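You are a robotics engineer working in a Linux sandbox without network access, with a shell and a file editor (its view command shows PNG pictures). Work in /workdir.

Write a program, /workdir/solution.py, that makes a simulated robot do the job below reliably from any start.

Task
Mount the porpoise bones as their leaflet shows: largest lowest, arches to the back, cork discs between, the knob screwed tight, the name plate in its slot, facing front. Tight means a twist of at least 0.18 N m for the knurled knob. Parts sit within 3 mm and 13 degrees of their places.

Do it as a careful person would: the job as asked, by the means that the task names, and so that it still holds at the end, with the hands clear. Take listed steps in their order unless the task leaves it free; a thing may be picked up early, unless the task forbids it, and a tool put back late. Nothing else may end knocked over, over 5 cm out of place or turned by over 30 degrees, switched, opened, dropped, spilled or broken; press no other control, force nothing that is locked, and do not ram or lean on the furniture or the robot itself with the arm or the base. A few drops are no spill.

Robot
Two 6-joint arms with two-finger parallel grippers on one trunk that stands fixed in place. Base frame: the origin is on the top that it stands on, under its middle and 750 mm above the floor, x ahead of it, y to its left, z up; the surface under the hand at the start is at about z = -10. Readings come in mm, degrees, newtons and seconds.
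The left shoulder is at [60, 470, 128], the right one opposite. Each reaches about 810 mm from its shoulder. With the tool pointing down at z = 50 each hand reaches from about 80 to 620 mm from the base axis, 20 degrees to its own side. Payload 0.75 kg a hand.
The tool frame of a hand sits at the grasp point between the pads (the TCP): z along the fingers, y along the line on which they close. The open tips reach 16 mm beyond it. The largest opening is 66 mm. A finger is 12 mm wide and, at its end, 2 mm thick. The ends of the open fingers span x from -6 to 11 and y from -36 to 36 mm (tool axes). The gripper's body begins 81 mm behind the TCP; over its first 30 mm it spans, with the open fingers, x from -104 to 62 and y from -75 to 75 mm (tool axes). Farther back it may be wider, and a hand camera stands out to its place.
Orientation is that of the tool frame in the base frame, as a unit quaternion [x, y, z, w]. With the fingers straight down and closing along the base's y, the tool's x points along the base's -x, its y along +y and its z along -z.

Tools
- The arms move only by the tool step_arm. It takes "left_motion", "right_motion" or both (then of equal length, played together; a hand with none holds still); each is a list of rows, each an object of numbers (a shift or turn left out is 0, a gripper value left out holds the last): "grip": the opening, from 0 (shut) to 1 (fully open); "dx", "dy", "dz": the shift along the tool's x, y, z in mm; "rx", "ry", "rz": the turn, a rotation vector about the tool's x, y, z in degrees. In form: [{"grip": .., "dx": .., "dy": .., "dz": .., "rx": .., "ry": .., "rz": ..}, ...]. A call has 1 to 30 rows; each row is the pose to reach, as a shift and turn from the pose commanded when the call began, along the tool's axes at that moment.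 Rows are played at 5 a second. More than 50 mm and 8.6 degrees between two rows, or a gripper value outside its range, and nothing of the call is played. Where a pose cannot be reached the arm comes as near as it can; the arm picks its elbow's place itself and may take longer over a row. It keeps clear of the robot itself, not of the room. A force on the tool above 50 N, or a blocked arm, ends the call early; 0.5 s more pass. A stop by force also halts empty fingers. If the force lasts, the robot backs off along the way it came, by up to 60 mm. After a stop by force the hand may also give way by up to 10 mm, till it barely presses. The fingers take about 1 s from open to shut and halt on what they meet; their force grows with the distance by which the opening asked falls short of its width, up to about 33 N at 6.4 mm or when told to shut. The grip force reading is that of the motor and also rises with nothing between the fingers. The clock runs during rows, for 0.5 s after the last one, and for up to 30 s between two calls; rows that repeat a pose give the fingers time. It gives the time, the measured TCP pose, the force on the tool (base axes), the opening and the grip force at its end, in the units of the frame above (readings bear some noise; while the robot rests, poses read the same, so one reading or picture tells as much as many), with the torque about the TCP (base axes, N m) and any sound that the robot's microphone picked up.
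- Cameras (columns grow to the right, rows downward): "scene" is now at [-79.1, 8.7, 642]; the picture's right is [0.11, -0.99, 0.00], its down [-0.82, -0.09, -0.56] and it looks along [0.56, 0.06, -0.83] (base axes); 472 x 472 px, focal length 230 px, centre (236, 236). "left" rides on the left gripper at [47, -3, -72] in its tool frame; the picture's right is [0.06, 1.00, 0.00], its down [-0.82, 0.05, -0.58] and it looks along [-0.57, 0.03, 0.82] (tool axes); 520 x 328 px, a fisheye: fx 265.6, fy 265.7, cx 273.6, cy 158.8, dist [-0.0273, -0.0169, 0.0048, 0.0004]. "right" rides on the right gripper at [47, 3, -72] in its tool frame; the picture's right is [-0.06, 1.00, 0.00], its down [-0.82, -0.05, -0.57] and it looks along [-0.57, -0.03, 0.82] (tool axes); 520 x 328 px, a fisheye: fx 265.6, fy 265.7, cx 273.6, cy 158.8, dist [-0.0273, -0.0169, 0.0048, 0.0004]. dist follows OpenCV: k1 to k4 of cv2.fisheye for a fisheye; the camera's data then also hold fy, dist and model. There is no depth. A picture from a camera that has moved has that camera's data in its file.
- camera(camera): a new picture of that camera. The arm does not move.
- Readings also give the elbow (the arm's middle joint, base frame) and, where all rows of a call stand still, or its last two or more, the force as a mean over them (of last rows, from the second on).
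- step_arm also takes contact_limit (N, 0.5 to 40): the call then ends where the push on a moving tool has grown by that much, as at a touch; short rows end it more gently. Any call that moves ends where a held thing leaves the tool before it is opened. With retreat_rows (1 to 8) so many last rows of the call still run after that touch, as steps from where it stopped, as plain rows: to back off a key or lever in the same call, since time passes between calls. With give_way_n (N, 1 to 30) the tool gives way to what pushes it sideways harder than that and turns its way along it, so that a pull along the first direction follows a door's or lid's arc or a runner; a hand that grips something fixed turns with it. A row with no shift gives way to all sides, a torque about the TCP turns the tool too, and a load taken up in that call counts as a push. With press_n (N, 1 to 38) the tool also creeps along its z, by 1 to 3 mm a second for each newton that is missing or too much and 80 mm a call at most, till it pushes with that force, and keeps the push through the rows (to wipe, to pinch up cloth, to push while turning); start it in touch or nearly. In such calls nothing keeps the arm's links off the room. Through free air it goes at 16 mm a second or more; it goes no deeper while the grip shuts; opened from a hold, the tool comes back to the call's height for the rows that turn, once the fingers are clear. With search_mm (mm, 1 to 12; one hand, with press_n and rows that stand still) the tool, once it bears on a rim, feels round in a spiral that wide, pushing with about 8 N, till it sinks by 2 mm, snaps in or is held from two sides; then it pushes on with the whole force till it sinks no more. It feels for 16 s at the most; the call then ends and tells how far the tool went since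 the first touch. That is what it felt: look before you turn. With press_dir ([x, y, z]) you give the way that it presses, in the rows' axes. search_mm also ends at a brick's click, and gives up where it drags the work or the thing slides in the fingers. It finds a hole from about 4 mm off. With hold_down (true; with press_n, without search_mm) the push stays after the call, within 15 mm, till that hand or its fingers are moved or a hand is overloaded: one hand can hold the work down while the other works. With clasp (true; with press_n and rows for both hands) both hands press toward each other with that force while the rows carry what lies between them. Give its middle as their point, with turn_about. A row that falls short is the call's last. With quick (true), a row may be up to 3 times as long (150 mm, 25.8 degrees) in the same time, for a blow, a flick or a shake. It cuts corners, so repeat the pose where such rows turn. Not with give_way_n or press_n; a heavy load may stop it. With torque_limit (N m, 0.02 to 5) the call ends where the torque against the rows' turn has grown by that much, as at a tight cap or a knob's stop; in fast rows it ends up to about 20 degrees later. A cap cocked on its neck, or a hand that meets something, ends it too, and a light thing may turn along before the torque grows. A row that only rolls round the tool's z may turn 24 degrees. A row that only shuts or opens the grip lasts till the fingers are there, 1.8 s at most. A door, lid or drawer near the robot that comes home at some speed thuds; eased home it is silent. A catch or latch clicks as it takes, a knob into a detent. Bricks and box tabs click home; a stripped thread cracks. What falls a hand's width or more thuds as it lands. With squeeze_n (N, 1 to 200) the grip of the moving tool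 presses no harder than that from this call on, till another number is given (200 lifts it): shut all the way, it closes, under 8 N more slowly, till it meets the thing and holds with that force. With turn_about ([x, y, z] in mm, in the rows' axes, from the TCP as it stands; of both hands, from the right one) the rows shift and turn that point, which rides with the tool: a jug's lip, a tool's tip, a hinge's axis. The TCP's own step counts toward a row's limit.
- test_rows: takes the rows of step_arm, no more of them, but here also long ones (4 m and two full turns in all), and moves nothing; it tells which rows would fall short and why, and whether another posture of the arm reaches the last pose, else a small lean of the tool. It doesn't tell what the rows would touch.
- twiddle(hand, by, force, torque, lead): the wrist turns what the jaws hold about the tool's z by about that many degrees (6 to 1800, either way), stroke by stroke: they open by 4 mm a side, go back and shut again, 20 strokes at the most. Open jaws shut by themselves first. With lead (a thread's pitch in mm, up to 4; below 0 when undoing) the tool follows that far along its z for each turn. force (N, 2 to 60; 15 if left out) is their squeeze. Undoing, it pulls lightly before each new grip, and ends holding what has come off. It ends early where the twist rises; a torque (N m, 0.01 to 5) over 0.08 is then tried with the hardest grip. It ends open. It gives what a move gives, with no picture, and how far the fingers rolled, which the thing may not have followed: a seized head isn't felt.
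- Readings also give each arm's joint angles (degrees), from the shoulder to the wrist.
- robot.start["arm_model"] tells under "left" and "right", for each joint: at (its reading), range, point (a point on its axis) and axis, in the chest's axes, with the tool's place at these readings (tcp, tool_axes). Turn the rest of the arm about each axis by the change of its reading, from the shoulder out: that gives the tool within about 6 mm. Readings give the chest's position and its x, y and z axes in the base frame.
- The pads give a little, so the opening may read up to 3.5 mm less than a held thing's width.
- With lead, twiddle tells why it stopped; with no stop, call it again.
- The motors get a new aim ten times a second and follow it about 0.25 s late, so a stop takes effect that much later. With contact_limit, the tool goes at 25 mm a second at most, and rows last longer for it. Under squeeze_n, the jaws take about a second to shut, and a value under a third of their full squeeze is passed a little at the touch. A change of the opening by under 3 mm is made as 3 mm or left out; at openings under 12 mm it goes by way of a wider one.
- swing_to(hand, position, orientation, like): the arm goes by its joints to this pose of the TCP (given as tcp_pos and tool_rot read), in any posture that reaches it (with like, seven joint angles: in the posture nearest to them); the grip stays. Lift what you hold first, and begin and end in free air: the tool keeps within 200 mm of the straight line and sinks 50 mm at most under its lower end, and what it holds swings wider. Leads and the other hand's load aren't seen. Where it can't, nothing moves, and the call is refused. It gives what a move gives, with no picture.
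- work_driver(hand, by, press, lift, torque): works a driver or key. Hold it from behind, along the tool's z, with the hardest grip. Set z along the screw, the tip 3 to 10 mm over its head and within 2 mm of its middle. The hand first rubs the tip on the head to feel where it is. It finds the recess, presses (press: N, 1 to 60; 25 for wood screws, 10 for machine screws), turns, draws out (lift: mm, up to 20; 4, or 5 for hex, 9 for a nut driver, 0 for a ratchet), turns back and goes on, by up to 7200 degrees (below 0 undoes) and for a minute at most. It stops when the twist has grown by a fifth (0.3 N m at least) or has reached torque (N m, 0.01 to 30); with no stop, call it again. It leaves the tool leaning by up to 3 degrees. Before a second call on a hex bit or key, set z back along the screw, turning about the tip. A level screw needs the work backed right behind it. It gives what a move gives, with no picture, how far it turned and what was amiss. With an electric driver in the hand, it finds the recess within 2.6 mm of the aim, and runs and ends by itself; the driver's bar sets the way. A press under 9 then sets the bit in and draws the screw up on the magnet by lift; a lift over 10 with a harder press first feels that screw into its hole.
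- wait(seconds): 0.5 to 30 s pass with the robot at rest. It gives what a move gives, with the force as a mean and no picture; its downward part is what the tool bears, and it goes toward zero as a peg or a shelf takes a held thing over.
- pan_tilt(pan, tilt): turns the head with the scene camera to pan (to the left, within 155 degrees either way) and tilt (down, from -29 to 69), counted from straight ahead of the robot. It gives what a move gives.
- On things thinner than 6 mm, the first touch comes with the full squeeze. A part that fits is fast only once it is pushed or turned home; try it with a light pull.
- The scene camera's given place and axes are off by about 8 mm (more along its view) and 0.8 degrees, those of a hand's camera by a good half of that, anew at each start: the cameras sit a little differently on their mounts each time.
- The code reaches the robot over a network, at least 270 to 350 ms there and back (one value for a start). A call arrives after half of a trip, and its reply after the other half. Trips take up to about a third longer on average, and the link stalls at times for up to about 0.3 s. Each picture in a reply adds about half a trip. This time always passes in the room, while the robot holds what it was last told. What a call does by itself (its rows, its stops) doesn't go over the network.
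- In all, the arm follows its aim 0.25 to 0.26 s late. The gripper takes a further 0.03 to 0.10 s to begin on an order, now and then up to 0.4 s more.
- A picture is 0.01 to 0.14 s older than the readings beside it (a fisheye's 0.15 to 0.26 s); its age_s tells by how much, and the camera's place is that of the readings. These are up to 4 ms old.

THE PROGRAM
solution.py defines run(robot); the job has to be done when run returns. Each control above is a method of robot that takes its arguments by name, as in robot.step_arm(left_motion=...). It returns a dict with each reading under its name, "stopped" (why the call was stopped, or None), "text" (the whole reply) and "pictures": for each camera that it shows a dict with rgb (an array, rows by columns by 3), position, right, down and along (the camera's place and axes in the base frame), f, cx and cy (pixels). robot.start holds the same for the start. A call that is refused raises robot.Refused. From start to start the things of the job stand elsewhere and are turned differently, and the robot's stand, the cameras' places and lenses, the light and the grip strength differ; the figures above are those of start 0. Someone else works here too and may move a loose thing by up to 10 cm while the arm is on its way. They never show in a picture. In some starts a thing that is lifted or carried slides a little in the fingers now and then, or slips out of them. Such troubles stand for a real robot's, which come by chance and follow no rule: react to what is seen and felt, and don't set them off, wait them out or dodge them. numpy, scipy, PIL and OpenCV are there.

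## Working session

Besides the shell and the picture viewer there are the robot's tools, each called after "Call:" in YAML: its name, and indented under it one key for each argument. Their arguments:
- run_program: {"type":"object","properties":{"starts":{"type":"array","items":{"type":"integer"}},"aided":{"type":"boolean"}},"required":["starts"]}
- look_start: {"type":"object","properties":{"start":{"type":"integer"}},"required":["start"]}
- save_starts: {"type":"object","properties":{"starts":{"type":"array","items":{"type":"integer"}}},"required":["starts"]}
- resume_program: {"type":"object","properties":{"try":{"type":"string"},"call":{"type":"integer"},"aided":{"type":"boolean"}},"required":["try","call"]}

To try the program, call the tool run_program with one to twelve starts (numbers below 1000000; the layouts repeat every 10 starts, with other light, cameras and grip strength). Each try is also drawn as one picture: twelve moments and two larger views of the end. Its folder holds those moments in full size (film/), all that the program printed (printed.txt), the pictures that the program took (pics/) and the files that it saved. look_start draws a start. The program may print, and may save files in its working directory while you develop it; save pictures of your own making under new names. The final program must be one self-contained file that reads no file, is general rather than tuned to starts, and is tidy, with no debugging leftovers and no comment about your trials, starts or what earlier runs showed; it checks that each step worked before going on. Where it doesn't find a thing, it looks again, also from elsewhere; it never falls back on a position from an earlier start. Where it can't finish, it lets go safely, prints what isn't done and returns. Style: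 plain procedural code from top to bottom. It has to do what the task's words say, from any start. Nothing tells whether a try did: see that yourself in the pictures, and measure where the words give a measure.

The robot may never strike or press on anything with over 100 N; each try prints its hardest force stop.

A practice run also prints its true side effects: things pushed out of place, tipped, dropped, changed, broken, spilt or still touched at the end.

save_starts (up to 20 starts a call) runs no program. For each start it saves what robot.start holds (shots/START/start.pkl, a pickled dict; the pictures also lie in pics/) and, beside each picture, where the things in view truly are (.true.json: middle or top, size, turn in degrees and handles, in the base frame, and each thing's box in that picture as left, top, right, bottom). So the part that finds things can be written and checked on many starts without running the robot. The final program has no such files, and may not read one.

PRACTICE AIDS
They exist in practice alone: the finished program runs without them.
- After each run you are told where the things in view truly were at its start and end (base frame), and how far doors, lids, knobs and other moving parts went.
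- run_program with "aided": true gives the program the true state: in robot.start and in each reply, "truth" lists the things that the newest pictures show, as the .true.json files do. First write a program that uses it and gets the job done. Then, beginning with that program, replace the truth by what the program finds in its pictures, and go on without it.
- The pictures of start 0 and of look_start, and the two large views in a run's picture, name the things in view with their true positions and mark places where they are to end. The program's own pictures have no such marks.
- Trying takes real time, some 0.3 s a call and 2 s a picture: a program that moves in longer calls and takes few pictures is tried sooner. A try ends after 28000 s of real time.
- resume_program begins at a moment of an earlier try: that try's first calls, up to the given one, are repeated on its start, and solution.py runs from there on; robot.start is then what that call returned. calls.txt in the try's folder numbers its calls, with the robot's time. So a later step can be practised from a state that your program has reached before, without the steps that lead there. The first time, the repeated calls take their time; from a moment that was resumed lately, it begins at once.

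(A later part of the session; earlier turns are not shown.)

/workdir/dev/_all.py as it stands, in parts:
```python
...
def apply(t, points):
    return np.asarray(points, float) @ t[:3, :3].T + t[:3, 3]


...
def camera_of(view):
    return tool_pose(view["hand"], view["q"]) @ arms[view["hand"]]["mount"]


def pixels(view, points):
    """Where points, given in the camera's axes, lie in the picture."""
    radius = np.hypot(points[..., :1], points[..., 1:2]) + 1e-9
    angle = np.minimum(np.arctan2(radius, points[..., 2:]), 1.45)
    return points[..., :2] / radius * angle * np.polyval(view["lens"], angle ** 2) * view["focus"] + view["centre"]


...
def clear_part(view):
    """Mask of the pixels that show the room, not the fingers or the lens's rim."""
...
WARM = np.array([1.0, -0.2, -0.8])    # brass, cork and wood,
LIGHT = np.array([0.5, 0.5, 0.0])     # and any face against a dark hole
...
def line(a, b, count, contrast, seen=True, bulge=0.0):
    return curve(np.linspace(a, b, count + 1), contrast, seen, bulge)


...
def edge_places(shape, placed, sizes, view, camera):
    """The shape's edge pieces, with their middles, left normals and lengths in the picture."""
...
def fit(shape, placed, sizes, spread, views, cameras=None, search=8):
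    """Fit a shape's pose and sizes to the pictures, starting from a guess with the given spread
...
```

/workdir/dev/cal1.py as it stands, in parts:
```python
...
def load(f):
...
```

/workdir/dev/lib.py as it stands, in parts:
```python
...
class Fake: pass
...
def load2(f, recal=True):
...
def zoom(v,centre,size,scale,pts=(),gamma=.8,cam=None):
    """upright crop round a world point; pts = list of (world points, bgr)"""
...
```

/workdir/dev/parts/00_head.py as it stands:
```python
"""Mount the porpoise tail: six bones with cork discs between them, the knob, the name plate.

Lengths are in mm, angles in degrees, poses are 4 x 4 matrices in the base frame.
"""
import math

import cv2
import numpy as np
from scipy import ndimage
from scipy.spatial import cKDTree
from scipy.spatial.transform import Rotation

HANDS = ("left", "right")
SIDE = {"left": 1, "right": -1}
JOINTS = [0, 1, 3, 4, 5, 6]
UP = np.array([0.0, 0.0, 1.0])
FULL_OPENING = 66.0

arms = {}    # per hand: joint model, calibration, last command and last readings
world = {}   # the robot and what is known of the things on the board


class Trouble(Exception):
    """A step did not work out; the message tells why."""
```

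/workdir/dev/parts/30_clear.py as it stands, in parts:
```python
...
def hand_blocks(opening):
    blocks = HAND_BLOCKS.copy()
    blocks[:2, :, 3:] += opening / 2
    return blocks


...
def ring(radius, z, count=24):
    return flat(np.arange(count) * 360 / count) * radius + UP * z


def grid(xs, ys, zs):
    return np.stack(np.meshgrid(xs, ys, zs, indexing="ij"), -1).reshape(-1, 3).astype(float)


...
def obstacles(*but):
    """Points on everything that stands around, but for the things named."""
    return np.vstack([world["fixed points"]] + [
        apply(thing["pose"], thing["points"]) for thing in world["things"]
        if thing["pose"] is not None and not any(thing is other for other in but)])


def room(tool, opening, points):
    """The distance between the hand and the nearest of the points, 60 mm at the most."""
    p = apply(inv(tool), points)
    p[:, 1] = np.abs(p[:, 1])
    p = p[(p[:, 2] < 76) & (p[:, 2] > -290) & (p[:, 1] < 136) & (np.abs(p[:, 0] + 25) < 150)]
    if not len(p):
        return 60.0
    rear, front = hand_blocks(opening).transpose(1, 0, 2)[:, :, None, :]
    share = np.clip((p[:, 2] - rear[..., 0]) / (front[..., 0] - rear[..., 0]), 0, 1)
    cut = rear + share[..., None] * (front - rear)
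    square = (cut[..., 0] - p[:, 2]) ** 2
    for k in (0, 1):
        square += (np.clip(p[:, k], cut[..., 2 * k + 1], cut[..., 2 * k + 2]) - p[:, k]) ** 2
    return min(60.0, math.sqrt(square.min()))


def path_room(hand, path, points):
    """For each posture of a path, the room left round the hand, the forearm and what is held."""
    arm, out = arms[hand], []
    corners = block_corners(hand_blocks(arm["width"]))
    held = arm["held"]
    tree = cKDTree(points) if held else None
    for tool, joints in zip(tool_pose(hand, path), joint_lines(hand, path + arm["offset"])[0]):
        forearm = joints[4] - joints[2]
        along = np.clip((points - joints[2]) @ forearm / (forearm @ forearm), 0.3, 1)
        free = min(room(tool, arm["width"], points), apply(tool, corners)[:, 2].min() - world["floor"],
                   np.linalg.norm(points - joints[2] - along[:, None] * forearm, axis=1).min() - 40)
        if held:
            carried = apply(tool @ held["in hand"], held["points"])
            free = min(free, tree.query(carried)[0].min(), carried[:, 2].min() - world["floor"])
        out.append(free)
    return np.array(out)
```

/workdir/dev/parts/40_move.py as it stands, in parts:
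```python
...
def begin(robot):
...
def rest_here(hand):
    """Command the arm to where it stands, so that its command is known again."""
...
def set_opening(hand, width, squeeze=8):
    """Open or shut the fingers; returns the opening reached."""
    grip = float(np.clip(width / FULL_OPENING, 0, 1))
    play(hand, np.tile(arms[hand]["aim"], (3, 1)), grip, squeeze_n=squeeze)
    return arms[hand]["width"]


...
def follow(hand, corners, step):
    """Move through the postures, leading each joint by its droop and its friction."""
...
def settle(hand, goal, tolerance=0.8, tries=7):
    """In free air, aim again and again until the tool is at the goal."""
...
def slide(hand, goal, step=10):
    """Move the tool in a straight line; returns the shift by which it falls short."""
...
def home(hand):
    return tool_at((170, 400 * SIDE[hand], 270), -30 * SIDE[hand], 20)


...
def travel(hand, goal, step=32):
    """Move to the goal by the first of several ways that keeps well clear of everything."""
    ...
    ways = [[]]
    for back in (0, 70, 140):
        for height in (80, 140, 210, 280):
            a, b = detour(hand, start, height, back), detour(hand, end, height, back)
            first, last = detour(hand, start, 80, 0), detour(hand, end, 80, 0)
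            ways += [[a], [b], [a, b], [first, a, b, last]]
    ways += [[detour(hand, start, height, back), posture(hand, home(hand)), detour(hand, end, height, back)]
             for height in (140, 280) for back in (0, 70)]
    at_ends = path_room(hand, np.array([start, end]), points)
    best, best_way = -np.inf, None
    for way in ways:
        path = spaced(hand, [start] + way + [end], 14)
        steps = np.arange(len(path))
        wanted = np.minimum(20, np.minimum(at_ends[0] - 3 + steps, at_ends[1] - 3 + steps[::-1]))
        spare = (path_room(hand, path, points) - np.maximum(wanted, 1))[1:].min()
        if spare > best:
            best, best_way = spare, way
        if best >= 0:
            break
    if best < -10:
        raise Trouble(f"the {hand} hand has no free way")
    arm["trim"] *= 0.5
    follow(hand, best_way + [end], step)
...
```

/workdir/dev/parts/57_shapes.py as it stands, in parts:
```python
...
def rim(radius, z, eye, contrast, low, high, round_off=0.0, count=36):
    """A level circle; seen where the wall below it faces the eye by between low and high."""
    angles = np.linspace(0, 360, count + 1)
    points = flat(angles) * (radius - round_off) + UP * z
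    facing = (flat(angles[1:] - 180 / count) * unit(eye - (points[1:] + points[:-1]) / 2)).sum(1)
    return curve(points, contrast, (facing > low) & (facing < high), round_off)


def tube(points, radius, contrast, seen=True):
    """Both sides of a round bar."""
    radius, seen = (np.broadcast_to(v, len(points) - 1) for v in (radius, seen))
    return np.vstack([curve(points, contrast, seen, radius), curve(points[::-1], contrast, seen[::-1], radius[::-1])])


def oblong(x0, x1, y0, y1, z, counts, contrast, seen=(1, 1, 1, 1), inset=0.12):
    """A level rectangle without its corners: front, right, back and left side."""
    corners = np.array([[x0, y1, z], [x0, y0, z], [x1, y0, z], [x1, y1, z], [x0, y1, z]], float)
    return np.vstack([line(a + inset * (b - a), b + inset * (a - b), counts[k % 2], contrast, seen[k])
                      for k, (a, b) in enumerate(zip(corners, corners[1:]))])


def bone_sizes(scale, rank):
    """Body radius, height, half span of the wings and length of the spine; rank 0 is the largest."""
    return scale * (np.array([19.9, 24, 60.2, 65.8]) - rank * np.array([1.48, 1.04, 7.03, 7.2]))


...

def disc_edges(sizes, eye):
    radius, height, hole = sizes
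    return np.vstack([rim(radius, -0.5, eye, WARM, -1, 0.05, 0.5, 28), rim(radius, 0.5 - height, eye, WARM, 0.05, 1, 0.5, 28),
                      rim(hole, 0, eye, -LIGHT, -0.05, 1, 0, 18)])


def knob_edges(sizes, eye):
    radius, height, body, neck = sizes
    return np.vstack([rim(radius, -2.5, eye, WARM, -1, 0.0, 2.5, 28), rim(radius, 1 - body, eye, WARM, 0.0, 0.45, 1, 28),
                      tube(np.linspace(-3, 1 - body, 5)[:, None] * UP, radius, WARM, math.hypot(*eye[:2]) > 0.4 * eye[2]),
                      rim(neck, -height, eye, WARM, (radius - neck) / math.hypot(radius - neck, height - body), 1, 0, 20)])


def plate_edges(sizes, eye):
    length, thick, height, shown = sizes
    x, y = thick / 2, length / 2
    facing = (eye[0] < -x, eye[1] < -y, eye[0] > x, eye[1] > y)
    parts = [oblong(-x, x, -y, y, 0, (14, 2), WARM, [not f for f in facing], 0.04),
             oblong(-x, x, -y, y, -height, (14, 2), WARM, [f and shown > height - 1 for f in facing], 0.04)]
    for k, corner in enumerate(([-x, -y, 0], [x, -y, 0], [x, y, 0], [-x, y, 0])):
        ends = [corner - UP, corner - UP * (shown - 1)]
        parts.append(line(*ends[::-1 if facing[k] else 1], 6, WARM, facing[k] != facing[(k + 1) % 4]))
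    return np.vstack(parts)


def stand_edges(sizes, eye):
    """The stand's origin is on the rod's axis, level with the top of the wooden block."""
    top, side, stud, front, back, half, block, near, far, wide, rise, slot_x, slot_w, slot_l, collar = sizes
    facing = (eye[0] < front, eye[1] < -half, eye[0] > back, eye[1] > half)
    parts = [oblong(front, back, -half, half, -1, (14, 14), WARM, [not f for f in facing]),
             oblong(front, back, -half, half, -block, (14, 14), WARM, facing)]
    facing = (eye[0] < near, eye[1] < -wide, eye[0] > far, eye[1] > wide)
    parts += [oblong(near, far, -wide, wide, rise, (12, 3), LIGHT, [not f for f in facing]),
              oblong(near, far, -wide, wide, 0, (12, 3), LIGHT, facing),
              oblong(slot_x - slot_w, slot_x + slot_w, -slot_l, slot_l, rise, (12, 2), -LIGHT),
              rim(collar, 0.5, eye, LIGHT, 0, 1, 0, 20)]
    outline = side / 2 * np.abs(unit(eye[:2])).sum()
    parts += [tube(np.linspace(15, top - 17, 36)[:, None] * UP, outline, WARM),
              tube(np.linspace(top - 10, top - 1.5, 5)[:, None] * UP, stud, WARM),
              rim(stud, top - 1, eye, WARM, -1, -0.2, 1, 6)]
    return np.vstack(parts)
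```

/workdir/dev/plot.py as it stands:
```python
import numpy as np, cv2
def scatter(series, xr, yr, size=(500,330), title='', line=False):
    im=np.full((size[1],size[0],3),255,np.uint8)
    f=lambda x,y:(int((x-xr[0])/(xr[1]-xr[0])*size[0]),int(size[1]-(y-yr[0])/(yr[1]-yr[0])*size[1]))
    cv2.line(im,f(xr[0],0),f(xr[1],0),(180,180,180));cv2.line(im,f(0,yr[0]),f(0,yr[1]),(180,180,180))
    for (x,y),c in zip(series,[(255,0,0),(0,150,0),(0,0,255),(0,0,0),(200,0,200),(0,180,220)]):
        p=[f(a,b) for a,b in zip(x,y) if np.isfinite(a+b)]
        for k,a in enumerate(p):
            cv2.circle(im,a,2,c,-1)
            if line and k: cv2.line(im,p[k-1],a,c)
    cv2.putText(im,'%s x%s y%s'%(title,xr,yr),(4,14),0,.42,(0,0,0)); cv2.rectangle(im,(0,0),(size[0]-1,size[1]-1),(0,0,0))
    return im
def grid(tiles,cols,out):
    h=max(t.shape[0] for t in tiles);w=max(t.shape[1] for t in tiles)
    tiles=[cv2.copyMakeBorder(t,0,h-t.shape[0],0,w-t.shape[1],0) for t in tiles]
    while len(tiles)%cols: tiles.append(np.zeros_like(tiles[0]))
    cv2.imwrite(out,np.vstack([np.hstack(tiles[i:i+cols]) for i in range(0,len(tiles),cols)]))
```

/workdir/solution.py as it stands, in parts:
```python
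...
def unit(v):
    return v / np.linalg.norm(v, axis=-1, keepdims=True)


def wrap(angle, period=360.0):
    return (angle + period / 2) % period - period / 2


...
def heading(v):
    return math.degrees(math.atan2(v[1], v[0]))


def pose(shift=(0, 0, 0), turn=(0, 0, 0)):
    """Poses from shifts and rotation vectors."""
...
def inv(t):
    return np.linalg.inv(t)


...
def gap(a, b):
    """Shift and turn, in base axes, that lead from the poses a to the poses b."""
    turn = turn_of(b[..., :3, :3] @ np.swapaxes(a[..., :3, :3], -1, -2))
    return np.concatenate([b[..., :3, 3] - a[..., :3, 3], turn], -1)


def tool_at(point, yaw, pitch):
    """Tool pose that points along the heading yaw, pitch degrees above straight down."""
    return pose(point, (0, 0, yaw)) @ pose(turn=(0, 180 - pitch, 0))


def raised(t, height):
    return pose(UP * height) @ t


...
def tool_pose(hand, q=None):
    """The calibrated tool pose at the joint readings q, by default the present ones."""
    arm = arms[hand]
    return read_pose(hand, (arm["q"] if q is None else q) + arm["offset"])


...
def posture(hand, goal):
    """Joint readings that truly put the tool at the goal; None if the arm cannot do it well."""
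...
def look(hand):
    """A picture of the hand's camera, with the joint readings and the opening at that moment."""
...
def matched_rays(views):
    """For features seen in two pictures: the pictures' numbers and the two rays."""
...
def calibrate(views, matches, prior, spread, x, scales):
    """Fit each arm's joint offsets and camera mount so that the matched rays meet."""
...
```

```bash
cd /workdir && python - <<'E'
p='dev/parts/57_shapes.py'; s=open(p).read()
a=s.index('def disc_edges')
s=s[:a]+'''def disc_edges(sizes, eye):
    radius, height, hole = sizes[0] * np.array([12.15, 4.8, 5.9])
    return np.vstack([rim(radius, -0.5, eye, WARM, -1, 0.05, 0.5, 28),
                      rim(radius, 0.5 - height, eye, WARM, 0.05, 1, 0.5, 28),
                      rim(hole, 0, eye, -LIGHT, -0.05, 1, 0, 18)])


def knob_edges(sizes, eye):
    radius, height, body, neck = sizes[0] * np.array([12.13, 20, 13.7, 7.5])
    return np.vstack([rim(radius, -2.5, eye, WARM, -1, 0.0, 2.5, 28), rim(radius, 1 - body, eye, WARM, 0.0, 0.45, 1, 28),
                      tube(np.linspace(-3, 1 - body, 5)[:, None] * UP, radius, WARM, math.hypot(*eye[:2]) > 0.4 * eye[2]),
                      rim(neck, -height, eye, WARM, 0.6, 1, 0, 20)])


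def plate_edges(sizes, eye):
    """The second size is how much of the plate's foot a holder hides."""
    x, y, height = sizes[0] * np.array([2, 32.8, 27])
    facing = (eye[0] < -x, eye[1] < -y, eye[0] > x, eye[1] > y)
    parts = [oblong(-x, x, -y, y, 0, (14, 2), WARM, [not f for f in facing], 0.04),
             oblong(-x, x, -y, y, -height, (14, 2), WARM, [f and sizes[1] < 1 for f in facing], 0.04)]
    for k, corner in enumerate(([-x, -y, 0], [x, -y, 0], [x, y, 0], [-x, y, 0])):
        ends = [corner - UP, corner - UP * (height - sizes[1] - 1)]
        parts.append(line(*ends[::-1 if facing[k] else 1], 6, WARM, facing[k] != facing[(k + 1) % 4]))
    return np.vstack(parts)


def stand_edges(sizes, eye):
    """The origin is on the rod's axis, level with the top of the wooden block.
    The second size is the height up to which parts hide the rod."""
    scale, hidden = sizes
    eye, tip = eye / scale, ROD_TIP
    facing = (eye[0] < -62, eye[1] < -60, eye[0] > 52, eye[1] > 60)
    parts = [oblong(-61.2, 51.5, -59, 59, -0.5, (14, 14), WARM, [not f for f in facing]),
             oblong(-62.2, 52.3, -59.9, 59.9, -12, (14, 14), WARM, facing)]
    facing = (eye[0] < -58, eye[1] < -41, eye[0] > -42, eye[1] > 41)
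    parts += [oblong(-58.3, -42.5, -40.6, 40.6, SLOT_TOP, (12, 3), LIGHT, [not f for f in facing]),
              oblong(-58.3, -42.5, -40.6, 40.6, 0, (12, 3), LIGHT, facing),
              oblong(SLOT_X - 2.07, SLOT_X + 2.07, -33.2, 33.2, SLOT_TOP, (12, 2), -LIGHT)]
    heights = np.linspace(15, tip - 17, 36)
    parts += [tube(heights[:, None] * UP, 3.78 * np.abs(unit(eye[:2])).sum(), WARM, heights[:-1] > hidden / scale),
              tube(np.linspace(tip - 10, tip - 1.5, 5)[:, None] * UP, 2.2, WARM, hidden / scale < tip),
              rim(2.2, tip - 1, eye, WARM, -1, -0.2 if hidden / scale < tip else -1, 1, 6)]
    edges = np.vstack(parts)
    edges[:, [0, 1, 2, 3, 4, 5, 10]] *= scale
    return edges


'''
open(p,'w').write(s)
p='dev/parts/00_head.py'; s=open(p).read()
s=s.replace('''FULL_OPENING = 66.0
''','''FULL_OPENING = 66.0

# The stand at scale 1, from the middle of its wooden block's top face.
ROD_TIP, COLLAR_TOP, SLOT_X, SLOT_TOP, BOARD_TOP = 176.8, 9.0, -50.4, 8.2, -22.0
''')
open(p,'w').write(s)
E
cat > dev/parts/65_things.py <<'E'

# ---------------------------------------------------------------- the things of the job

def new_thing(name, placed, points, **more):
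    thing = {"name": name, "pose": placed, "points": points, **more}
    world["things"].append(thing)
    return thing


def new_stand(placed, scale):
    block = grid(np.linspace(-62, 52, 15), np.linspace(-60, 60, 15), [0])
    foot = np.vstack([grid([-66, 56], np.linspace(-63, 63, 15), [-12]), grid(np.linspace(-66, 56, 15), [-63, 63], [-12])])
    holder = grid([-58, -50, -42], np.linspace(-41, 41, 12), [SLOT_TOP])
    rod = np.vstack([grid([-3.8, 3.8], [-3.8, 3.8], np.arange(12, ROD_TIP - 14, 4)),
                     ring(2, ROD_TIP - 6, 4), ring(2, ROD_TIP, 4), ring(13, COLLAR_TOP, 12)])
    return new_thing("stand", placed, scale * np.vstack([block, foot, holder, rod]), shape=stand_edges,
                     sizes=np.array([scale, COLLAR_TOP * scale]))


def new_bone(placed, scale, rank):
    radius, height, span, spine = bone_sizes(scale, rank)
    wings = grid(np.array([-1, 0, 1]) * (7 - 0.47 * rank) * scale + 1,
                 np.linspace(radius, span, 8)[:, None] * [-1, 1], [8 * scale - height])
    back = grid(np.linspace(radius + 9, spine, 8), [0], scale * (0.82 * rank - np.array([10.2, 20.4])))
    arch = np.linspace([radius - 1, 8, 0], [radius + 11, 1, 0], 4) + UP * scale * (0.82 * rank - 13)
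    points = [ring(radius, z) for z in (0, -height / 2, -height)] + [wings, back, arch, arch * [1, -1, 1]]
    return new_thing(f"bone {rank + 1}", placed, np.vstack(points), kind="bone", shape=bone_edges,
                     sizes=np.array([scale, rank]), width=2 * radius, height=height, depth=11 - 0.5 * rank)


def new_disc(placed, scale, number):
    return new_thing(f"cork disc {number}", placed, scale * np.vstack([ring(12.15, 0), ring(12.15, -4.8)]), kind="disc",
                     shape=disc_edges, sizes=np.array([scale]), width=24.3 * scale, height=4.8 * scale,
                     depth=4.8 * scale + 2.5)


def new_knob(placed, scale):
    points = np.vstack([ring(12.13, 0), ring(12.13, -13.7), ring(7.5, -20, 12)])
    return new_thing("knob", placed, scale * points, kind="knob", shape=knob_edges, sizes=np.array([scale]),
                     width=24.3 * scale, height=20 * scale, depth=13 * scale)


def new_plate(placed, scale):
    return new_thing("name plate", placed, scale * grid([-2, 2], np.linspace(-32.8, 32.8, 12), [0, -13, -27]),
                     kind="plate", shape=plate_edges, sizes=np.array([scale, 8 * scale]), width=4 * scale,
                     height=27 * scale, depth=14 * scale)


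def measure(thing, views, shift, tilt, turn, guess=None, enough=0.55):
    """Correct a thing's pose from the pictures; False if they do not show it there."""
    if thing.get("kind") in ("disc", "knob"):
        turn = 0
    guess = thing["pose"] if guess is None else guess
    placed, _, share = fit(thing["shape"], guess, thing["sizes"], [shift] * 3 + [tilt, tilt, turn], views,
                           search=int(np.clip(4 * shift, 4, 14)))
    debug("measure", thing["name"], len(views), gap(guess, placed), share, views=views, placed=placed, thing=thing)
    if share >= enough:
        thing["pose"] = placed
    return share >= enough


def measure_held(hand):
    """Correct the place of the held thing between the fingers; False if it does not show there."""
    arm = arms[hand]
    thing, view = arm["held"], look(hand)
    for shift, tilt in ((1, 2), (3, 10)):
        turn = tilt * (thing["kind"] in ("bone", "plate"))
        placed, _, share = fit(thing["shape"], thing["in hand"], thing["sizes"], [shift] * 3 + [tilt, tilt, turn],
                               [view], [arm["mount"]], search=6 * shift)
        debug("held", thing["name"], gap(thing["in hand"], placed), share, views=[view], placed=tool_pose(hand, view["q"]) @ placed, thing=thing)
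        if share > 0.55:
            thing["in hand"] = placed
            return True
    return False


def is_free(hand, goal, opening, margin, points):
    """Whether the hand can stand at the goal with that much room round it."""
    q = posture(hand, goal)
    return q is not None and path_room(hand, q[None], points, opening)[0] >= margin


def peek(hand, point, stances):
    """A picture of the point from the first stance (heading, pitch, distance) that is free, else None."""
    points = obstacles()
    for yaw, pitch, distance in stances:
        goal = tool_at(point, yaw, pitch) @ pose((-0.25 * distance, 0, -distance))
        if is_free(hand, goal, arms[hand]["width"], 12, points):
            travel(hand, goal)
            return look(hand)
    return None


def natural(hand, point):
    """The heading at which the arm reaches a point most easily."""
    return heading(point - arms[hand]["point"][0])


def on_rod(top, yaw=0.0):
    """The pose of a part on the rod with its top face at that height over the stand's block."""
    return world["stand"]["pose"] @ pose(UP * top, UP * yaw)


def tip_height():
    return ROD_TIP * world["stand"]["sizes"][0]


def study_stand(hand):
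    """Measure the stand closely, from low down and from by the rod's tip."""
    stand, side = world["stand"], SIDE[hand]
    yaw, views = heading(stand["pose"][:3, 0]), []
    for height, turn, pitch, distance in ((10, 20, 25, 110), (10, 80, 30, 110), (tip_height() - 20, 80, 30, 60),
                                          (tip_height() - 20, 25, 30, 60)):
        views.append(peek(hand, on_rod(height)[:3, 3], [(yaw - side * (turn + more), pitch, distance + far)
                                                        for far in (0, 30) for more in (0, 15, -15, 30, -30)]))
    return [view for view in views if view]
E
cat > dev/parts/70_pick.py <<'E'

# ---------------------------------------------------------------- taking a part

def grasp_of(part, yaw, pitch, along=0.0):
    """The tool's pose in the part's axes, with the fingers' lowest corner at the part's grip depth."""
    x = 3 - 0.075 * pitch
    below = 4 * math.cos(math.radians(pitch)) + abs((x + 3) * math.sin(math.radians(pitch)))
    return tool_at((0, along, below - part["depth"]), yaw, pitch) @ pose((-x, 0, -12))


def backed(tool, distance):
    return tool @ pose((0, 0, -distance))


def strain(hand, tool):
    """How awkward a tool pose is for the arm; infinite where it cannot be reached."""
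    q = posture(hand, tool)
    if q is None:
        return np.inf
    return (q[3] / 45) ** 2 + (max(0, 35 - q[4]) / 8) ** 2 + (max(0, 45 - q[2]) / 10) ** 2 + (q[5] / 120) ** 2


def taking_cost(hand, part, grasp, points):
    tool = part["pose"] @ grasp
    cost = strain(hand, tool) + strain(hand, backed(tool, 45)) + strain(hand, raised(tool, 40))
    if cost < np.inf:
        free = min(min(room(t, part["width"] + gap_, points) for gap_ in (0, 16)) for t in (tool, backed(tool, 20)))
        clear = is_free(hand, backed(tool, 45), part["width"] + 16, 8, points)
        cost += max(0, 6 - free) ** 2 if free > 1.5 and clear else np.inf
    return cost / 3


def release_height(hand, part, grasp, yaw):
    """How far down the rod the hand can take the part: the height of the part's top."""
    points, top = obstacles(part), world["stand"]["sizes"][1] + part["height"] + max(0, part["depth"] - part["height"] + 1.5)
    while top < tip_height():
        tool = on_rod(top, yaw) @ grasp
        if posture(hand, tool) is not None and room(tool, part["width"] + 10, points[points[:, 2] > tool[2, 3]]) > 4:
            break
        top += 2
    return top


def threading_cost(hand, part, grasp, yaw):
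    cost = sum(strain(hand, on_rod(tip_height() + part["height"] + more, yaw) @ grasp) for more in (25, -30)) / 2
    if cost < np.inf:
        low = release_height(hand, part, grasp, yaw)
        cost += ((low - world["stand"]["sizes"][1] - part["height"]) / 12) ** 2 + strain(hand, on_rod(low, yaw) @ grasp) / 2
    return cost


def best_plan(part):
    """The hand, the grasp and the part's turn on the rod that suit best; None if there is no way."""
    points, plans = obstacles(part), []
    for hand in HANDS:
        easy = wrap(natural(hand, on_rod(0)[:3, 3]) - heading(on_rod(0)[:3, 0]))
        for pitch in (30, 35, 40, 22, 15):
            for yaw in (45, 135, -45, -135) if part["kind"] == "bone" else range(0, 360, 15):
                grasp, turn = grasp_of(part, yaw, pitch), 0 if part["kind"] == "bone" else easy - yaw
                cost = taking_cost(hand, part, grasp, points) + abs(pitch - 30) / 10
                if cost < np.inf:
                    plans.append((cost + threading_cost(hand, part, grasp, turn), hand, grasp, turn, yaw, pitch))
    best = min(plans, key=lambda plan: plan[0], default=[np.inf])
    debug("plan", part["name"], best[:2], best[3:])
    return best[1:4] if best[0] < 40 else None


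def take(hand, part, grasp, squeeze):
    """Look at the part closely, grip it and lift it."""
    arm, place = arms[hand], part["pose"][:3, 3]
    set_opening(hand, min(FULL_OPENING, part["width"] + 24))
    yaw = heading((part["pose"] @ grasp)[:3, 2] - (part["pose"] @ grasp)[:3, 0] * 0.1 * 0 + 1e-9)
    views = [peek(hand, place, [(yaw + turn, pitch, 60) for pitch in (0, 10, 20) for turn in (0, 25, -25)])]
    travel(hand, backed(part["pose"] @ grasp, 45))
    views = [view for view in views if view] + [look(hand)]
    if not measure(part, views, 3, 4, 5):
        raise Trouble(f"the {part['name']} is not where it was")
    set_opening(hand, part["width"] + 16)
    settle(hand, backed(part["pose"] @ grasp, 16), 1.5)
    if not measure(part, views + [look(hand)], 1, 1, 1):
        raise Trouble(f"the {part['name']} is not where it was")
    slide(hand, part["pose"] @ grasp)
    settle(hand, part["pose"] @ grasp, 0.8)
    part["in hand"] = inv(tool_pose(hand)) @ part["pose"]
    debug("before closing", gap(inv(grasp), part["in hand"]))
    width = set_opening(hand, 0, squeeze)
    debug("width", width, part["width"])
    if abs(width - part["width"] + 1) > 4:
        raise Trouble(f"the fingers missed the {part['name']}")
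    part["in hand"][1, 3] = 0
    part["pose"], arm["held"] = None, part
    slide(hand, raised(tool_pose(hand), 35))
    if not measure_held(hand):
        raise Trouble(f"the {part['name']} is not in the fingers")


def let_go(hand):
    """Open the fingers and draw back."""
    arm = arms[hand]
    part, arm["held"] = arm["held"], None
    part["pose"] = tool_pose(hand) @ part["in hand"]
    set_opening(hand, part["width"] + 12)
    slide(hand, backed(tool_pose(hand), 30))


# ---------------------------------------------------------------- threading a part on the rod

def thread(hand, part, turn):
    def tool_for(top):
        return on_rod(top, turn) @ inv(part["in hand"])

    over = tip_height() + part["height"]
    travel(hand, tool_for(over + 20))
    if not measure_held(hand):
        raise Trouble(f"the {part['name']} is not in the fingers")
    settle(hand, tool_for(over + 3))
    debug("over", gap(tool_for(over + 3), tool_pose(hand)), views=[look(hand)], placed=tool_pose(hand) @ part["in hand"], thing=part)
    low = release_height(hand, part, inv(part["in hand"]), turn)
    stops = [over - depth for depth in (6, 13, 20, 28, 40, 60, 85, 115) if over - depth > low + 4] + [low]
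    for top in stops:
        short = slide(hand, tool_for(top), 6 if top > over - 30 else 10)
        debug("  down", round(over - top), gap(tool_for(top), tool_pose(hand)))
        if short[2] < -4:
            break
    debug("low", views=[look(hand)], placed=tool_pose(hand) @ part["in hand"], thing=part)
    let_go(hand)
    stand = world["stand"]
    seat = on_rod(stand["sizes"][1] + part["height"], turn)
    part["pose"] = seat
    view = peek(hand, seat[:3, 3], [(natural(hand, seat[:3, 3]), 25, 60), (natural(hand, seat[:3, 3]), 30, 90)])
    measure(part, [view], 2, 2, 3)
    debug("seat", gap(seat, part["pose"]))
    part["pose"] = seat
    stand["sizes"][1] += part["height"]
E
python - <<'E'
p='/workdir/dev/parts/30_clear.py'; s=open(p).read()
s=s.replace('''def path_room(hand, path, points):''','''def path_room(hand, path, points, opening):''')
s=s.replace('hand_blocks(arm["width"]))','hand_blocks(opening))').replace('room(tool, arm["width"], points)','room(tool, opening, points)')
open(p,'w').write(s)
p='/workdir/dev/parts/40_move.py'; s=open(p).read()
s=s.replace('path_room(hand, np.array([start, end]), points)','path_room(hand, np.array([start, end]), points, arm["width"])').replace('path_room(hand, path, points) -','path_room(hand, path, points, arm["width"]) -')
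open(p,'w').write(s)
E
cat > dev/parts/05_debug.py <<'E'
import pickle  # DEBUG
np.set_printoptions(precision=1, suppress=True, linewidth=200)  # DEBUG
LOG = {"events": [], "lines": []}  # DEBUG
def debug(*words, views=None, placed=None, thing=None):  # DEBUG
    text = " ".join(f"{w:.2f}" if isinstance(w, float) else str(w) for w in words)  # DEBUG
    LOG["lines"].append(f"[{LOG.get('calls', 0)}] " + text)  # DEBUG
    if views is not None:  # DEBUG
        LOG["events"].append(dict(line=len(LOG["lines"]) - 1, views=views, placed=placed, shape=thing["shape"].__name__, sizes=thing["sizes"].copy(),  # DEBUG
                                  stand=(world["stand"]["pose"].copy(), world["stand"]["sizes"].copy()) if "stand" in world else None))  # DEBUG

E
cat > dev/harness.py <<'E'

class Counted:
    def __init__(self, robot):
        self.robot, self.start, self.Refused = robot, robot.start, robot.Refused
        LOG["replies"] = []
    def __getattr__(self, name):
        def call(**kw):
            LOG["calls"] = LOG.get("calls", 0) + 1
            reply = getattr(self.robot, name)(**kw)
            LOG["replies"].append((LOG["calls"], name, {k: v for k, v in reply.items() if k != "pictures"}))
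            return reply
        return call

inner_run = run
def run(robot):
    import traceback
    try:
        inner_run(Counted(robot))
    except Exception:
        print(traceback.format_exc()[-700:]); debug(traceback.format_exc())
    for e in LOG["events"]:
        for v in e["views"]:
            v.pop("smooth", None); v.pop("clear", None)
    for v in LOG.get("survey", []):
        v.pop("smooth", None); v.pop("clear", None)
    LOG["start"] = robot.start
    LOG["calib"] = {h: (arms[h]["offset"], arms[h]["mount"]) for h in HANDS}
    open("log.txt", "w").write("\n".join(LOG["lines"]) + "\n")
    pickle.dump(LOG, open("log.pkl", "wb"))
E
cat > dev/x3.py <<'E'
SURVEY = [(150, 330, 270, 0, -10), (280, 330, 260, 10, -10), (400, 350, 285, 80, 0), (300, 200, 275, 20, 0),
          (230, 90, 275, 0, 0), (140, 140, 275, 20, -5), (180, 160, 280, 100, 10), (220, 120, 290, 70, 35),
          (280, 80, 300, 45, 35), (210, 40, 290, 10, 15), (200, 280, 280, 45, 20), (200, 250, 230, 60, 50),
          (160, 230, 220, -20, 25), (160, 260, 130, 10, 30), (190, 280, 130, 45, 35), (280, 300, 130, 80, 30),
          (250, 280, 130, 120, 0), (250, 280, 130, 50, 0), (250, 280, 130, -20, 0), (160, 260, 200, 0, -15)]
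NAMES=['largest','second largest','third largest','third smallest','second smallest','smallest']
def setup(robot):
    begin(robot)
    seen = {}
    def keep(reply):
        for t in reply.get("truth", []):
            seen[(t["name"], round(t["centre"][1]/20))] = t
    keep(robot.start)
    views = []
    for hand in HANDS:
        follow(hand, [arms[hand]["q"] + [0, -6, 0, 0, 0, 0], posture(hand, home(hand))], 32)
        rest_here(hand)
    keep(robot.camera(camera="scene"))
    for hand in HANDS:
        s = SIDE[hand]
        for x, y, z, yaw, pitch in SURVEY:
            g = tool_at((x, s*y, z), -s*yaw, pitch)
            if posture(hand, g) is None: continue
            travel(hand, g); views.append(look(hand))
        travel(hand, home(hand))
    LOG["survey"] = views
    spread = np.tile([1.5]*3+[2.5]*3+[5]*3+[.7]*3, 2)
    x, share = calibrate(views, matched_rays(views), np.zeros(24), spread, np.zeros(24), (25,15,10,7,5,3,2,1.4,1,.7,.5,.5,.5))
    debug("calib", x, share)
    T = list(seen.values()); LOG["truth"] = T
    get = lambda w: [t for t in T if w in t["name"]]
    top = lambda t: pose(t["centre"][:2] + [t["foot_top_z"][1]], (0, 0, t["yaw"] + 90))
    t = get("stand")[0]; s = t["size"][2] / 199
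    P = top(t) @ pose((5*s, 0, -ROD_TIP*s))
    stand = world["stand"] = new_stand(P, s)
    measure(stand, views, 4, 0.1, 1.5)
    world["floor"] = stand["pose"][2, 3] + BOARD_TOP * s
    shift = stand["pose"][:3, 3] - P[:3, 3]
    t = get("leaflet")[0]; sx, sy, sz = t["size"]
    pts = grid([0], np.linspace(-sx/2,sx/2,30), np.linspace(0,sz,20)); pts[:,0] = -sy/2*(1-pts[:,2]/sz)
    new_thing("leaflet", top(t) @ pose((0, 0, -sz)), pts)
    bones = []
    for k in range(6):
        t = [t for t in T if t["name"] == NAMES[k] + " vertebra"][0]
        bones.append(new_bone(pose(shift) @ top(t) @ pose((-(t["size"][1]/2 - (20-1.5*k)*s), 0, -0.6*t["tilt"])), s, k))
    discs = [new_disc(pose(shift) @ top(t), s, k + 1) for k, t in enumerate(sorted(get("disc"), key=lambda t: t["centre"][1]))]
    knob = new_knob(pose(shift) @ top(get("knob")[0]), s); plate = new_plate(pose(shift) @ top(get("plate")[0]), s)
    for thing in bones + discs + [knob, plate]:
        measure(thing, views, 4, 5 if thing["kind"] == "bone" else 0.1, 4)
    new_thing("rail", discs[2]["pose"].copy(), s * grid([-5.5, 5.5], np.arange(-125, 126, 4), [-4.8]))
    new_thing("holder", plate["pose"].copy(), s * grid([-8, 8], np.arange(-41, 42, 4), [-19]))
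    close = []
    for hand in HANDS:
        close += study_stand(hand); travel(hand, home(hand))
    placed, sizes, share = fit(stand_edges, stand["pose"], stand["sizes"], [1,1,1,.2,.2,.5,.01], close + views, search=4)
    debug("stand", gap(stand["pose"], placed), sizes[0] / s * 100, share)
    stand["pose"] = placed
    return bones, discs, knob, plate

def run(robot):
    bones, discs, knob, plate = setup(robot)
    order = [bones[0]] + [p for pair in zip(discs, bones[1:]) for p in pair]
    for part in order[:4]:
        plan = best_plan(part)
        if plan is None:
            print("no plan", part["name"]); continue
        hand, grasp, turn = plan
        for other in HANDS:
            if other != hand and np.linalg.norm(gap(tool_pose(other), home(other))[:3]) > 30: travel(other, home(other))
        try:
            take(hand, part, grasp, 10)
            thread(hand, part, turn)
        except Trouble as e:
            print(part["name"], e); debug("TROUBLE", e)
            if arms[hand]["held"]: return
    for hand in HANDS: travel(hand, home(hand))
E
cat > dev/b.sh <<'E'
#!/bin/sh
# build the practice program: parts, optional experiment, harness
cd /workdir && cat dev/parts/*.py $1 dev/harness.py > solution.py && python -c "import ast;ast.parse(open('solution.py').read())" && python -m pyflakes solution.py 2>/dev/null | head
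E
chmod +x dev/b.sh; sed -i 's/    yaw = heading((part\["pose"\] @ grasp)\[:3, 2\] .*/    yaw = heading((part["pose"] @ grasp)[:3, 1]) - 90/' dev/parts/70_pick.py; dev/b.sh dev/x3.py; python -c "import pyflakes" 
```

```text
Traceback (most recent call last):
  File "<string>", line 1, in <module>
    import pyflakes
ModuleNotFoundError: No module named 'pyflakes'
```

```bash
cd /workdir && python - <<'E'
p='dev/parts/70_pick.py'; s=open(p).read()
s=s.replace('''    x = 3 - 0.075 * pitch
    below = 4 * math.cos(math.radians(pitch)) + abs((x + 3) * math.sin(math.radians(pitch)))
''','''    x = 3 + 0.075 * np.clip(pitch, -30, 30)
    below = 4 * math.cos(math.radians(pitch)) + (5.5 - abs(x - 3)) * abs(math.sin(math.radians(pitch)))
''')
open(p,'w').write(s)
p='dev/parts/65_things.py'; s=open(p).read()
s=s.replace('pose((-0.25 * distance, 0, -distance))','pose((0.25 * distance, 0, -distance))')
open(p,'w').write(s)
E
sed -i 's/ && python -m pyflakes solution.py 2>\/dev\/null | head//' dev/b.sh; dev/b.sh dev/x3.py
```

```text
(no output)
```

Call:
run_program:
  starts: [10]
  aided: true

```text
start 10: the program ran to its end; ended at 292 s after 155 calls; force stops 0; side effects: tail disc5 is still touched; picture: runs/012_start10/film.png
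truly, at the start (base frame, mm): largest vertebra middle [414.0, -162.0, 8.0], turned -84.0 degrees; cork disc middle [191.0, 98.0, 7.0], turned -88.0 degrees; second largest vertebra middle [395.0, 231.0, 8.0], turned -94.0 degrees; cork disc middle [193.0, 50.0, 7.0], turned -88.0 degrees; third largest vertebra middle [261.0, 284.0, 7.0], turned -144.0 degrees; cork disc middle [195.0, 2.0, 7.0], turned -88.0 degrees; third smallest vertebra middle [293.0, -224.0, 7.0], turned -123.0 degrees; cork disc middle [197.0, -47.0, 7.0], turned -88.0 degrees; second smallest vertebra middle [302.0, -75.0, 6.0], turned -81.0 degrees; cork disc middle [199.0, -95.0, 7.0], turned -88.0 degrees; smallest vertebra middle [325.0, 137.0, 6.0], turned -93.0 degrees; name plate middle [182.0, 205.0, 9.0], turned -88.0 degrees; knurled knob middle [193.0, -164.0, 6.0], turned -33.0 degrees; bone display stand middle [320.0, 31.0, 95.0], turned -88.0 degrees; tail bone project board middle [407.0, 35.0, -3.0], turned -88.0 degrees; tail bone leaflet middle [558.0, 41.0, 122.0], turned -88.0 degrees
truly, at the end (base frame, mm): largest vertebra middle [350.0, 31.0, 39.0], turned -89.0 degrees; cork disc middle [192.0, 98.0, 7.0], turned -88.0 degrees; second largest vertebra middle [395.0, 231.0, 8.0], turned -94.0 degrees; cork disc middle [194.0, 50.0, 7.0], turned -88.0 degrees; third largest vertebra middle [261.0, 284.0, 7.0], turned -144.0 degrees; cork disc middle [196.0, 2.0, 7.0], turned -88.0 degrees; third smallest vertebra middle [293.0, -224.0, 7.0], turned -123.0 degrees; cork disc middle [197.0, -47.0, 7.0], turned -88.0 degrees; second smallest vertebra middle [302.0, -75.0, 6.0], turned -81.0 degrees; cork disc middle [325.0, 31.0, 218.0], turned -59.0 degrees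; smallest vertebra middle [325.0, 137.0, 6.0], turned -93.0 degrees; name plate middle [182.0, 205.0, 9.0], turned -88.0 degrees; knurled knob middle [193.0, -164.0, 6.0], turned -33.0 degrees; bone display stand middle [322.0, 30.0, 95.0], turned -86.0 degrees; tail bone project board middle [407.0, 35.0, -3.0], turned -88.0 degrees; tail bone leaflet middle [558.0, 41.0, 122.0], turned -88.0 degrees
cork disc 1 the cork disc 1 is not in the fingers
```

```bash
cd /workdir && cat runs/012_start10/log.txt && cat >> dev/lib.py <<'E'
def load3(d):
    L=pickle.load(open(d+'/log.pkl','rb')); r=Fake(); r.start=L['start']; begin(r)
    for h in HANDS: arms[h]['offset'],arms[h]['mount']=L['calib'][h]
    return L
def masked(v):
    w=dict(v); m=clear_part(v); e=cv2.morphologyEx(m,cv2.MORPH_GRADIENT,np.ones((2,2),np.uint8))>0
    w['rgb']=v['rgb'].copy(); w['rgb'][e]=(0,200,255); return w
def show(L,lines,out='v/m1.png',cols=4,size=(390,300),scale=1.7,last=True,stand=False):
    T=[]
    for e in L['events']:
        if e['line']+1 in lines:
            for v in (e['views'][-1:] if last else e['views'][-4:]):
                cam=camera_of(v); pts=[]
                for shape,P,sz,col in [(globals()[e['shape']],e['placed'],e['sizes'],(0,0,255))]+([(stand_edges,*e['stand'],(255,0,0))] if stand and e['stand'] else []):
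                    ed,m,l,ln=edge_places(shape,P,sz,v,cam); pts.append((m[ed[:,9]>0],col))
                im=zoom(masked(v),apply(e['placed'],(0,0,-8)),size,scale,pts)
                cv2.putText(im,'%d %s'%(e['line']+1,L['lines'][e['line']][:30]),(3,14),0,.45,(255,255,0),1); T.append(im)
    tiles(T,cols,out)
E
cat > dev/show.py <<'E'
from lib import *
import argparse
a=argparse.ArgumentParser(); a.add_argument('d'); a.add_argument('lines'); a.add_argument('--all',action='store_true'); a.add_argument('--stand',action='store_true'); a.add_argument('--scale',type=float,default=1.7); a.add_argument('--cols',type=int,default=4); a.add_argument('--size',default='390x300'); a=a.parse_args()
lines=[]
for w in a.lines.split(','):
    p=[int(x) for x in w.split('-')]; lines+=range(p[0],p[-1]+1)
show(load3(glob.glob('runs/'+a.d+'*')[0]),lines,last=not a.all,stand=a.stand,scale=a.scale,cols=a.cols,size=tuple(int(x) for x in a.size.split('x')))
E
python dev/show.py 012 17-100 --stand
```

```text
[87] calib [ 0.3  0.1 -0.  -1.8  1.4  1.7 -5.8 -0.6  2.3  0.1  0.3  0.1  0.8  0.3 -0.3 -1.1 -0.2  0.6  1.4 -1.9 -3.8 -0.3 -0.   0.1] 0.56
[87] measure stand 40 [-2.1  1.9 -0.  -0.   0.1  0.7] 0.84
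[87] measure bone 1 40 [ 0.3 -0.9  1.2 -0.1  1.5  0.9] 0.92
[87] measure bone 2 40 [-1.7  0.3  0.9 -0.   1.4  0.5] 0.94
[87] measure bone 3 40 [-2.4  0.7  1.   0.1  0.8  0.2] 0.92
[87] measure bone 4 40 [ 0.6 -0.4  1.1  0.   1.1  0.6] 0.92
[87] measure bone 5 40 [-0.1 -0.9  1.  -0.3  1.7  0.9] 0.91
[87] measure bone 6 40 [-1.6  0.4  0.8 -0.   2.   0.8] 0.93
[87] measure cork disc 1 40 [ 0.6 -1.6  0.2  0.  -0.  -0. ] 0.73
[87] measure cork disc 2 40 [ 0.4 -1.1  0.3  0.  -0.  -0. ] 0.71
[87] measure cork disc 3 40 [ 0.1 -1.4  0.3  0.  -0.  -0. ] 0.73
[87] measure cork disc 4 40 [-0.1 -0.6  1.2 -0.  -0.  -0. ] 0.71
[87] measure cork disc 5 40 [-0.3 -0.2  1.1 -0.  -0.   0. ] 0.75
[87] measure knob 40 [ 0.9 -1.9  0.   0.  -0.   0. ] 0.91
[87] measure name plate 40 [-0.6  0.5  1.2  0.   0.   0.4] 0.80
[105] stand [-0.2  0.1  0.  -0.1  0.  -0. ] 99.91 0.84
[105] plan bone 1 (np.float64(2.6363981075727434), 'right') (0, 45, 30)
[110] measure bone 1 2 [ 0.1  1.1 -1.2  0.1 -0.3  0. ] 0.96
[113] measure bone 1 3 [-0.  0.  0.  0. -0.  0.] 0.93
[116] before closing [-0.  -0.2 -0.2  0.1 -0.1 -0.3]
[117] width 38.10 39.80
[119] held bone 1 [-0.3  0.7  0.8 -0.1 -1.3 -0.3] 0.66
[121] held bone 1 [ 0.1  0.  -0.1 -0.5 -0.5  3.1] 0.65
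[126] over [-0.4  0.6  0.1  0.1 -0.1  0.1]
[127]   down 6 [-0.8  0.8  0.1  0.1 -0.1  0.2]
[128]   down 13 [-0.4 -0.2 -0.4 -0.1 -0.2  0.3]
[129]   down 20 [-1.   0.5 -1.9 -0.   0.1  0.5]
[130]   down 28 [-0.9  0.1  3.1  0.2 -0.1  0.4]
[131]   down 40 [-0.6  0.6  5.4  0.6 -0.3 -0.1]
[132] low
[136] measure bone 1 1 [ 1.  -0.9  0.2 -0.   1.5 -1. ] 0.81
[136] seat [ 1.  -0.9  0.2 -0.   1.5 -1. ]
[136] plan cork disc 1 (np.float64(0.7765739089202417), 'left') (-331.5953455721532, 270, 30)
[142] measure cork disc 1 2 [ 0.2  0.6 -0.6 -1.9 -0.7 -0. ] 0.77
[146] measure cork disc 1 3 [ 0.1  0.2  0.3  0.1  0.2 -0. ] 0.76
[150] before closing [ 0.6 -0.2 -0.2  0.2  0.2 -0.2]
[151] width 23.50 24.30
[153] held cork disc 1 [ 0.8 -0.1  0.4  0.4  0.3 -0.2] 0.61
[155] held cork disc 1 [ 0.1  0.1 -0.  -0.2  0.2  0.1] 0.48
[155] held cork disc 1 [ 0.2  0.1  0.1 -0.3  1.9  0.2] 0.48
[155] TROUBLE the cork disc 1 is not in the fingers
```

View /workdir/v/m1.png

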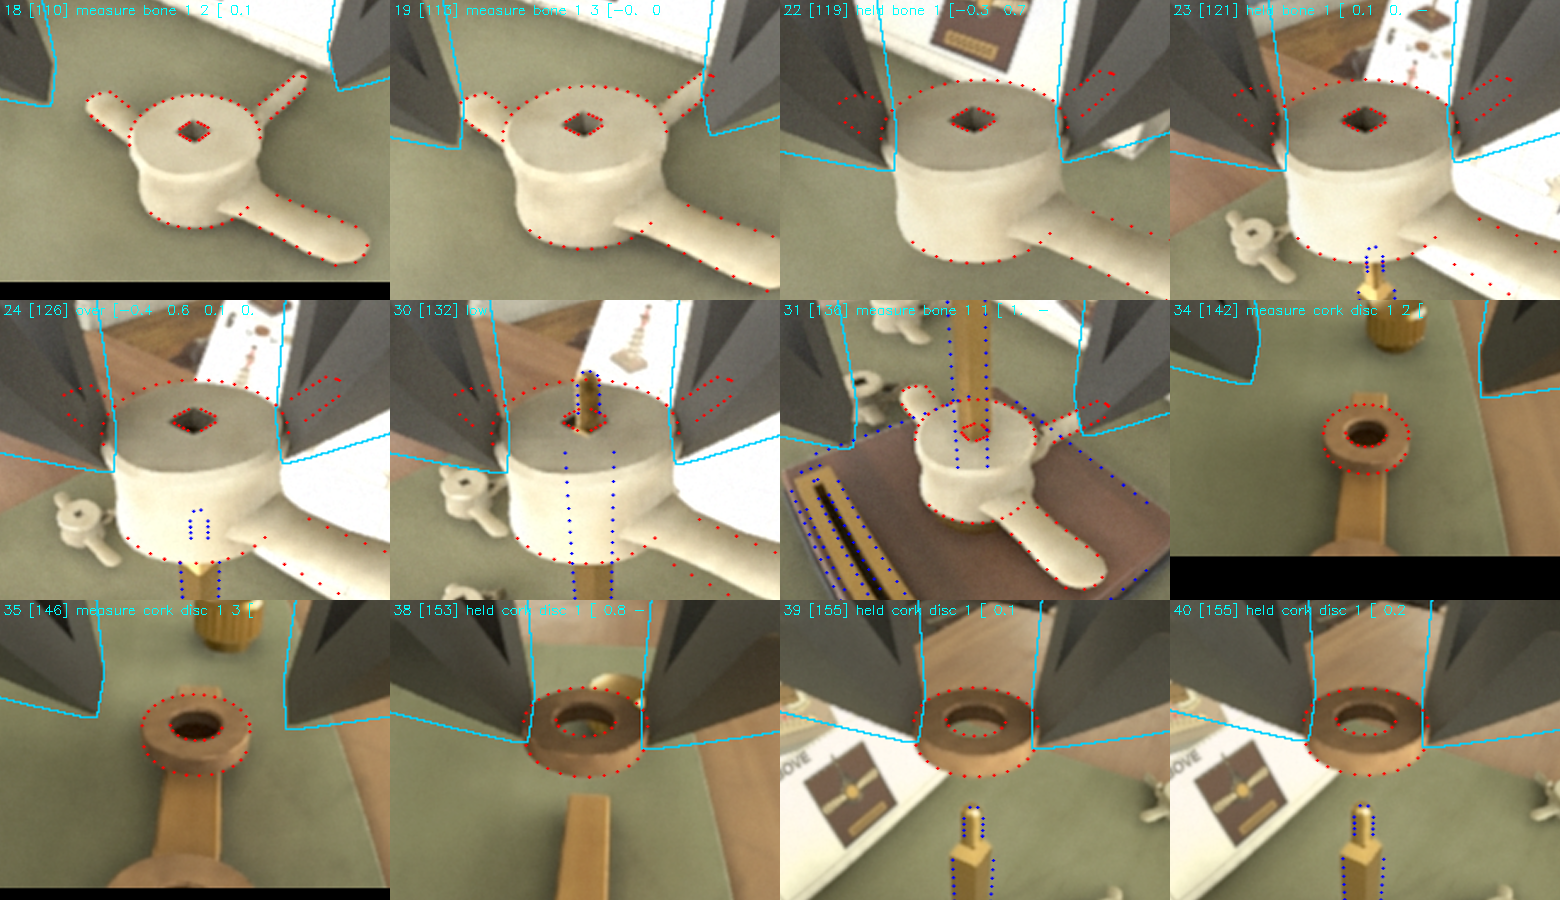

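```bash
cd /workdir && cat > dev/t8.py <<'E'
from lib import *
V,T=load2('runs/011_start3/log.pkl')
out=[]
C=np.array([[8.5, 0, 16.3], [8.5, 2.5, 16.3], [-2, 0, 16.3], [-2, 2.5, 16.3], [-20, 0, -45], [-24, 0, -81], [24, 30, -45], [24, 0, -45], [24, 0, -70],[24,36,-70]])
for hand in HANDS:
    W=[v for v in V if v['hand']==hand and v['tag']=='opening']
    S=[v for v in V if v['hand']==hand and v['tag']!='opening']
    mx=dict(S[0]); mx['rgb']=np.percentile(np.array([v['rgb'] for v in S]),90,axis=0).astype(np.uint8)
    for v in (mx,W[1],W[2]):
        im=cv2.resize((255*(v['rgb'][::-1,::-1,::-1]/255)**.6).astype(np.uint8),None,fx=1.5,fy=1.5,interpolation=cv2.INTER_CUBIC)
        corners=C+[0,v['width']/2,0]
        share = np.linspace(0, 1, 12)[:, None, None, None]
        points = (corners * share + corners[:, None] * (1 - share)).reshape(-1, 3)
        for side in (1,-1):
            f=lambda p:((np.array([519,327])-pixels(v,apply(inv(arms[hand]['mount']),p*[1,side,1])))*1.5+.25).round().astype(np.int32)
            cv2.polylines(im,[cv2.convexHull(f(points))],True,(0,0,255),1)
            for k,p in enumerate(f(corners)): cv2.putText(im,str(k),tuple(int(x) for x in p),0,.4,(0,255,255))
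        out.append(im)
tiles([out[i] for i in (0,3,1,4,2,5)],2,'v/m1.png')
E
python dev/t8.py
```

```text
(no output)
```

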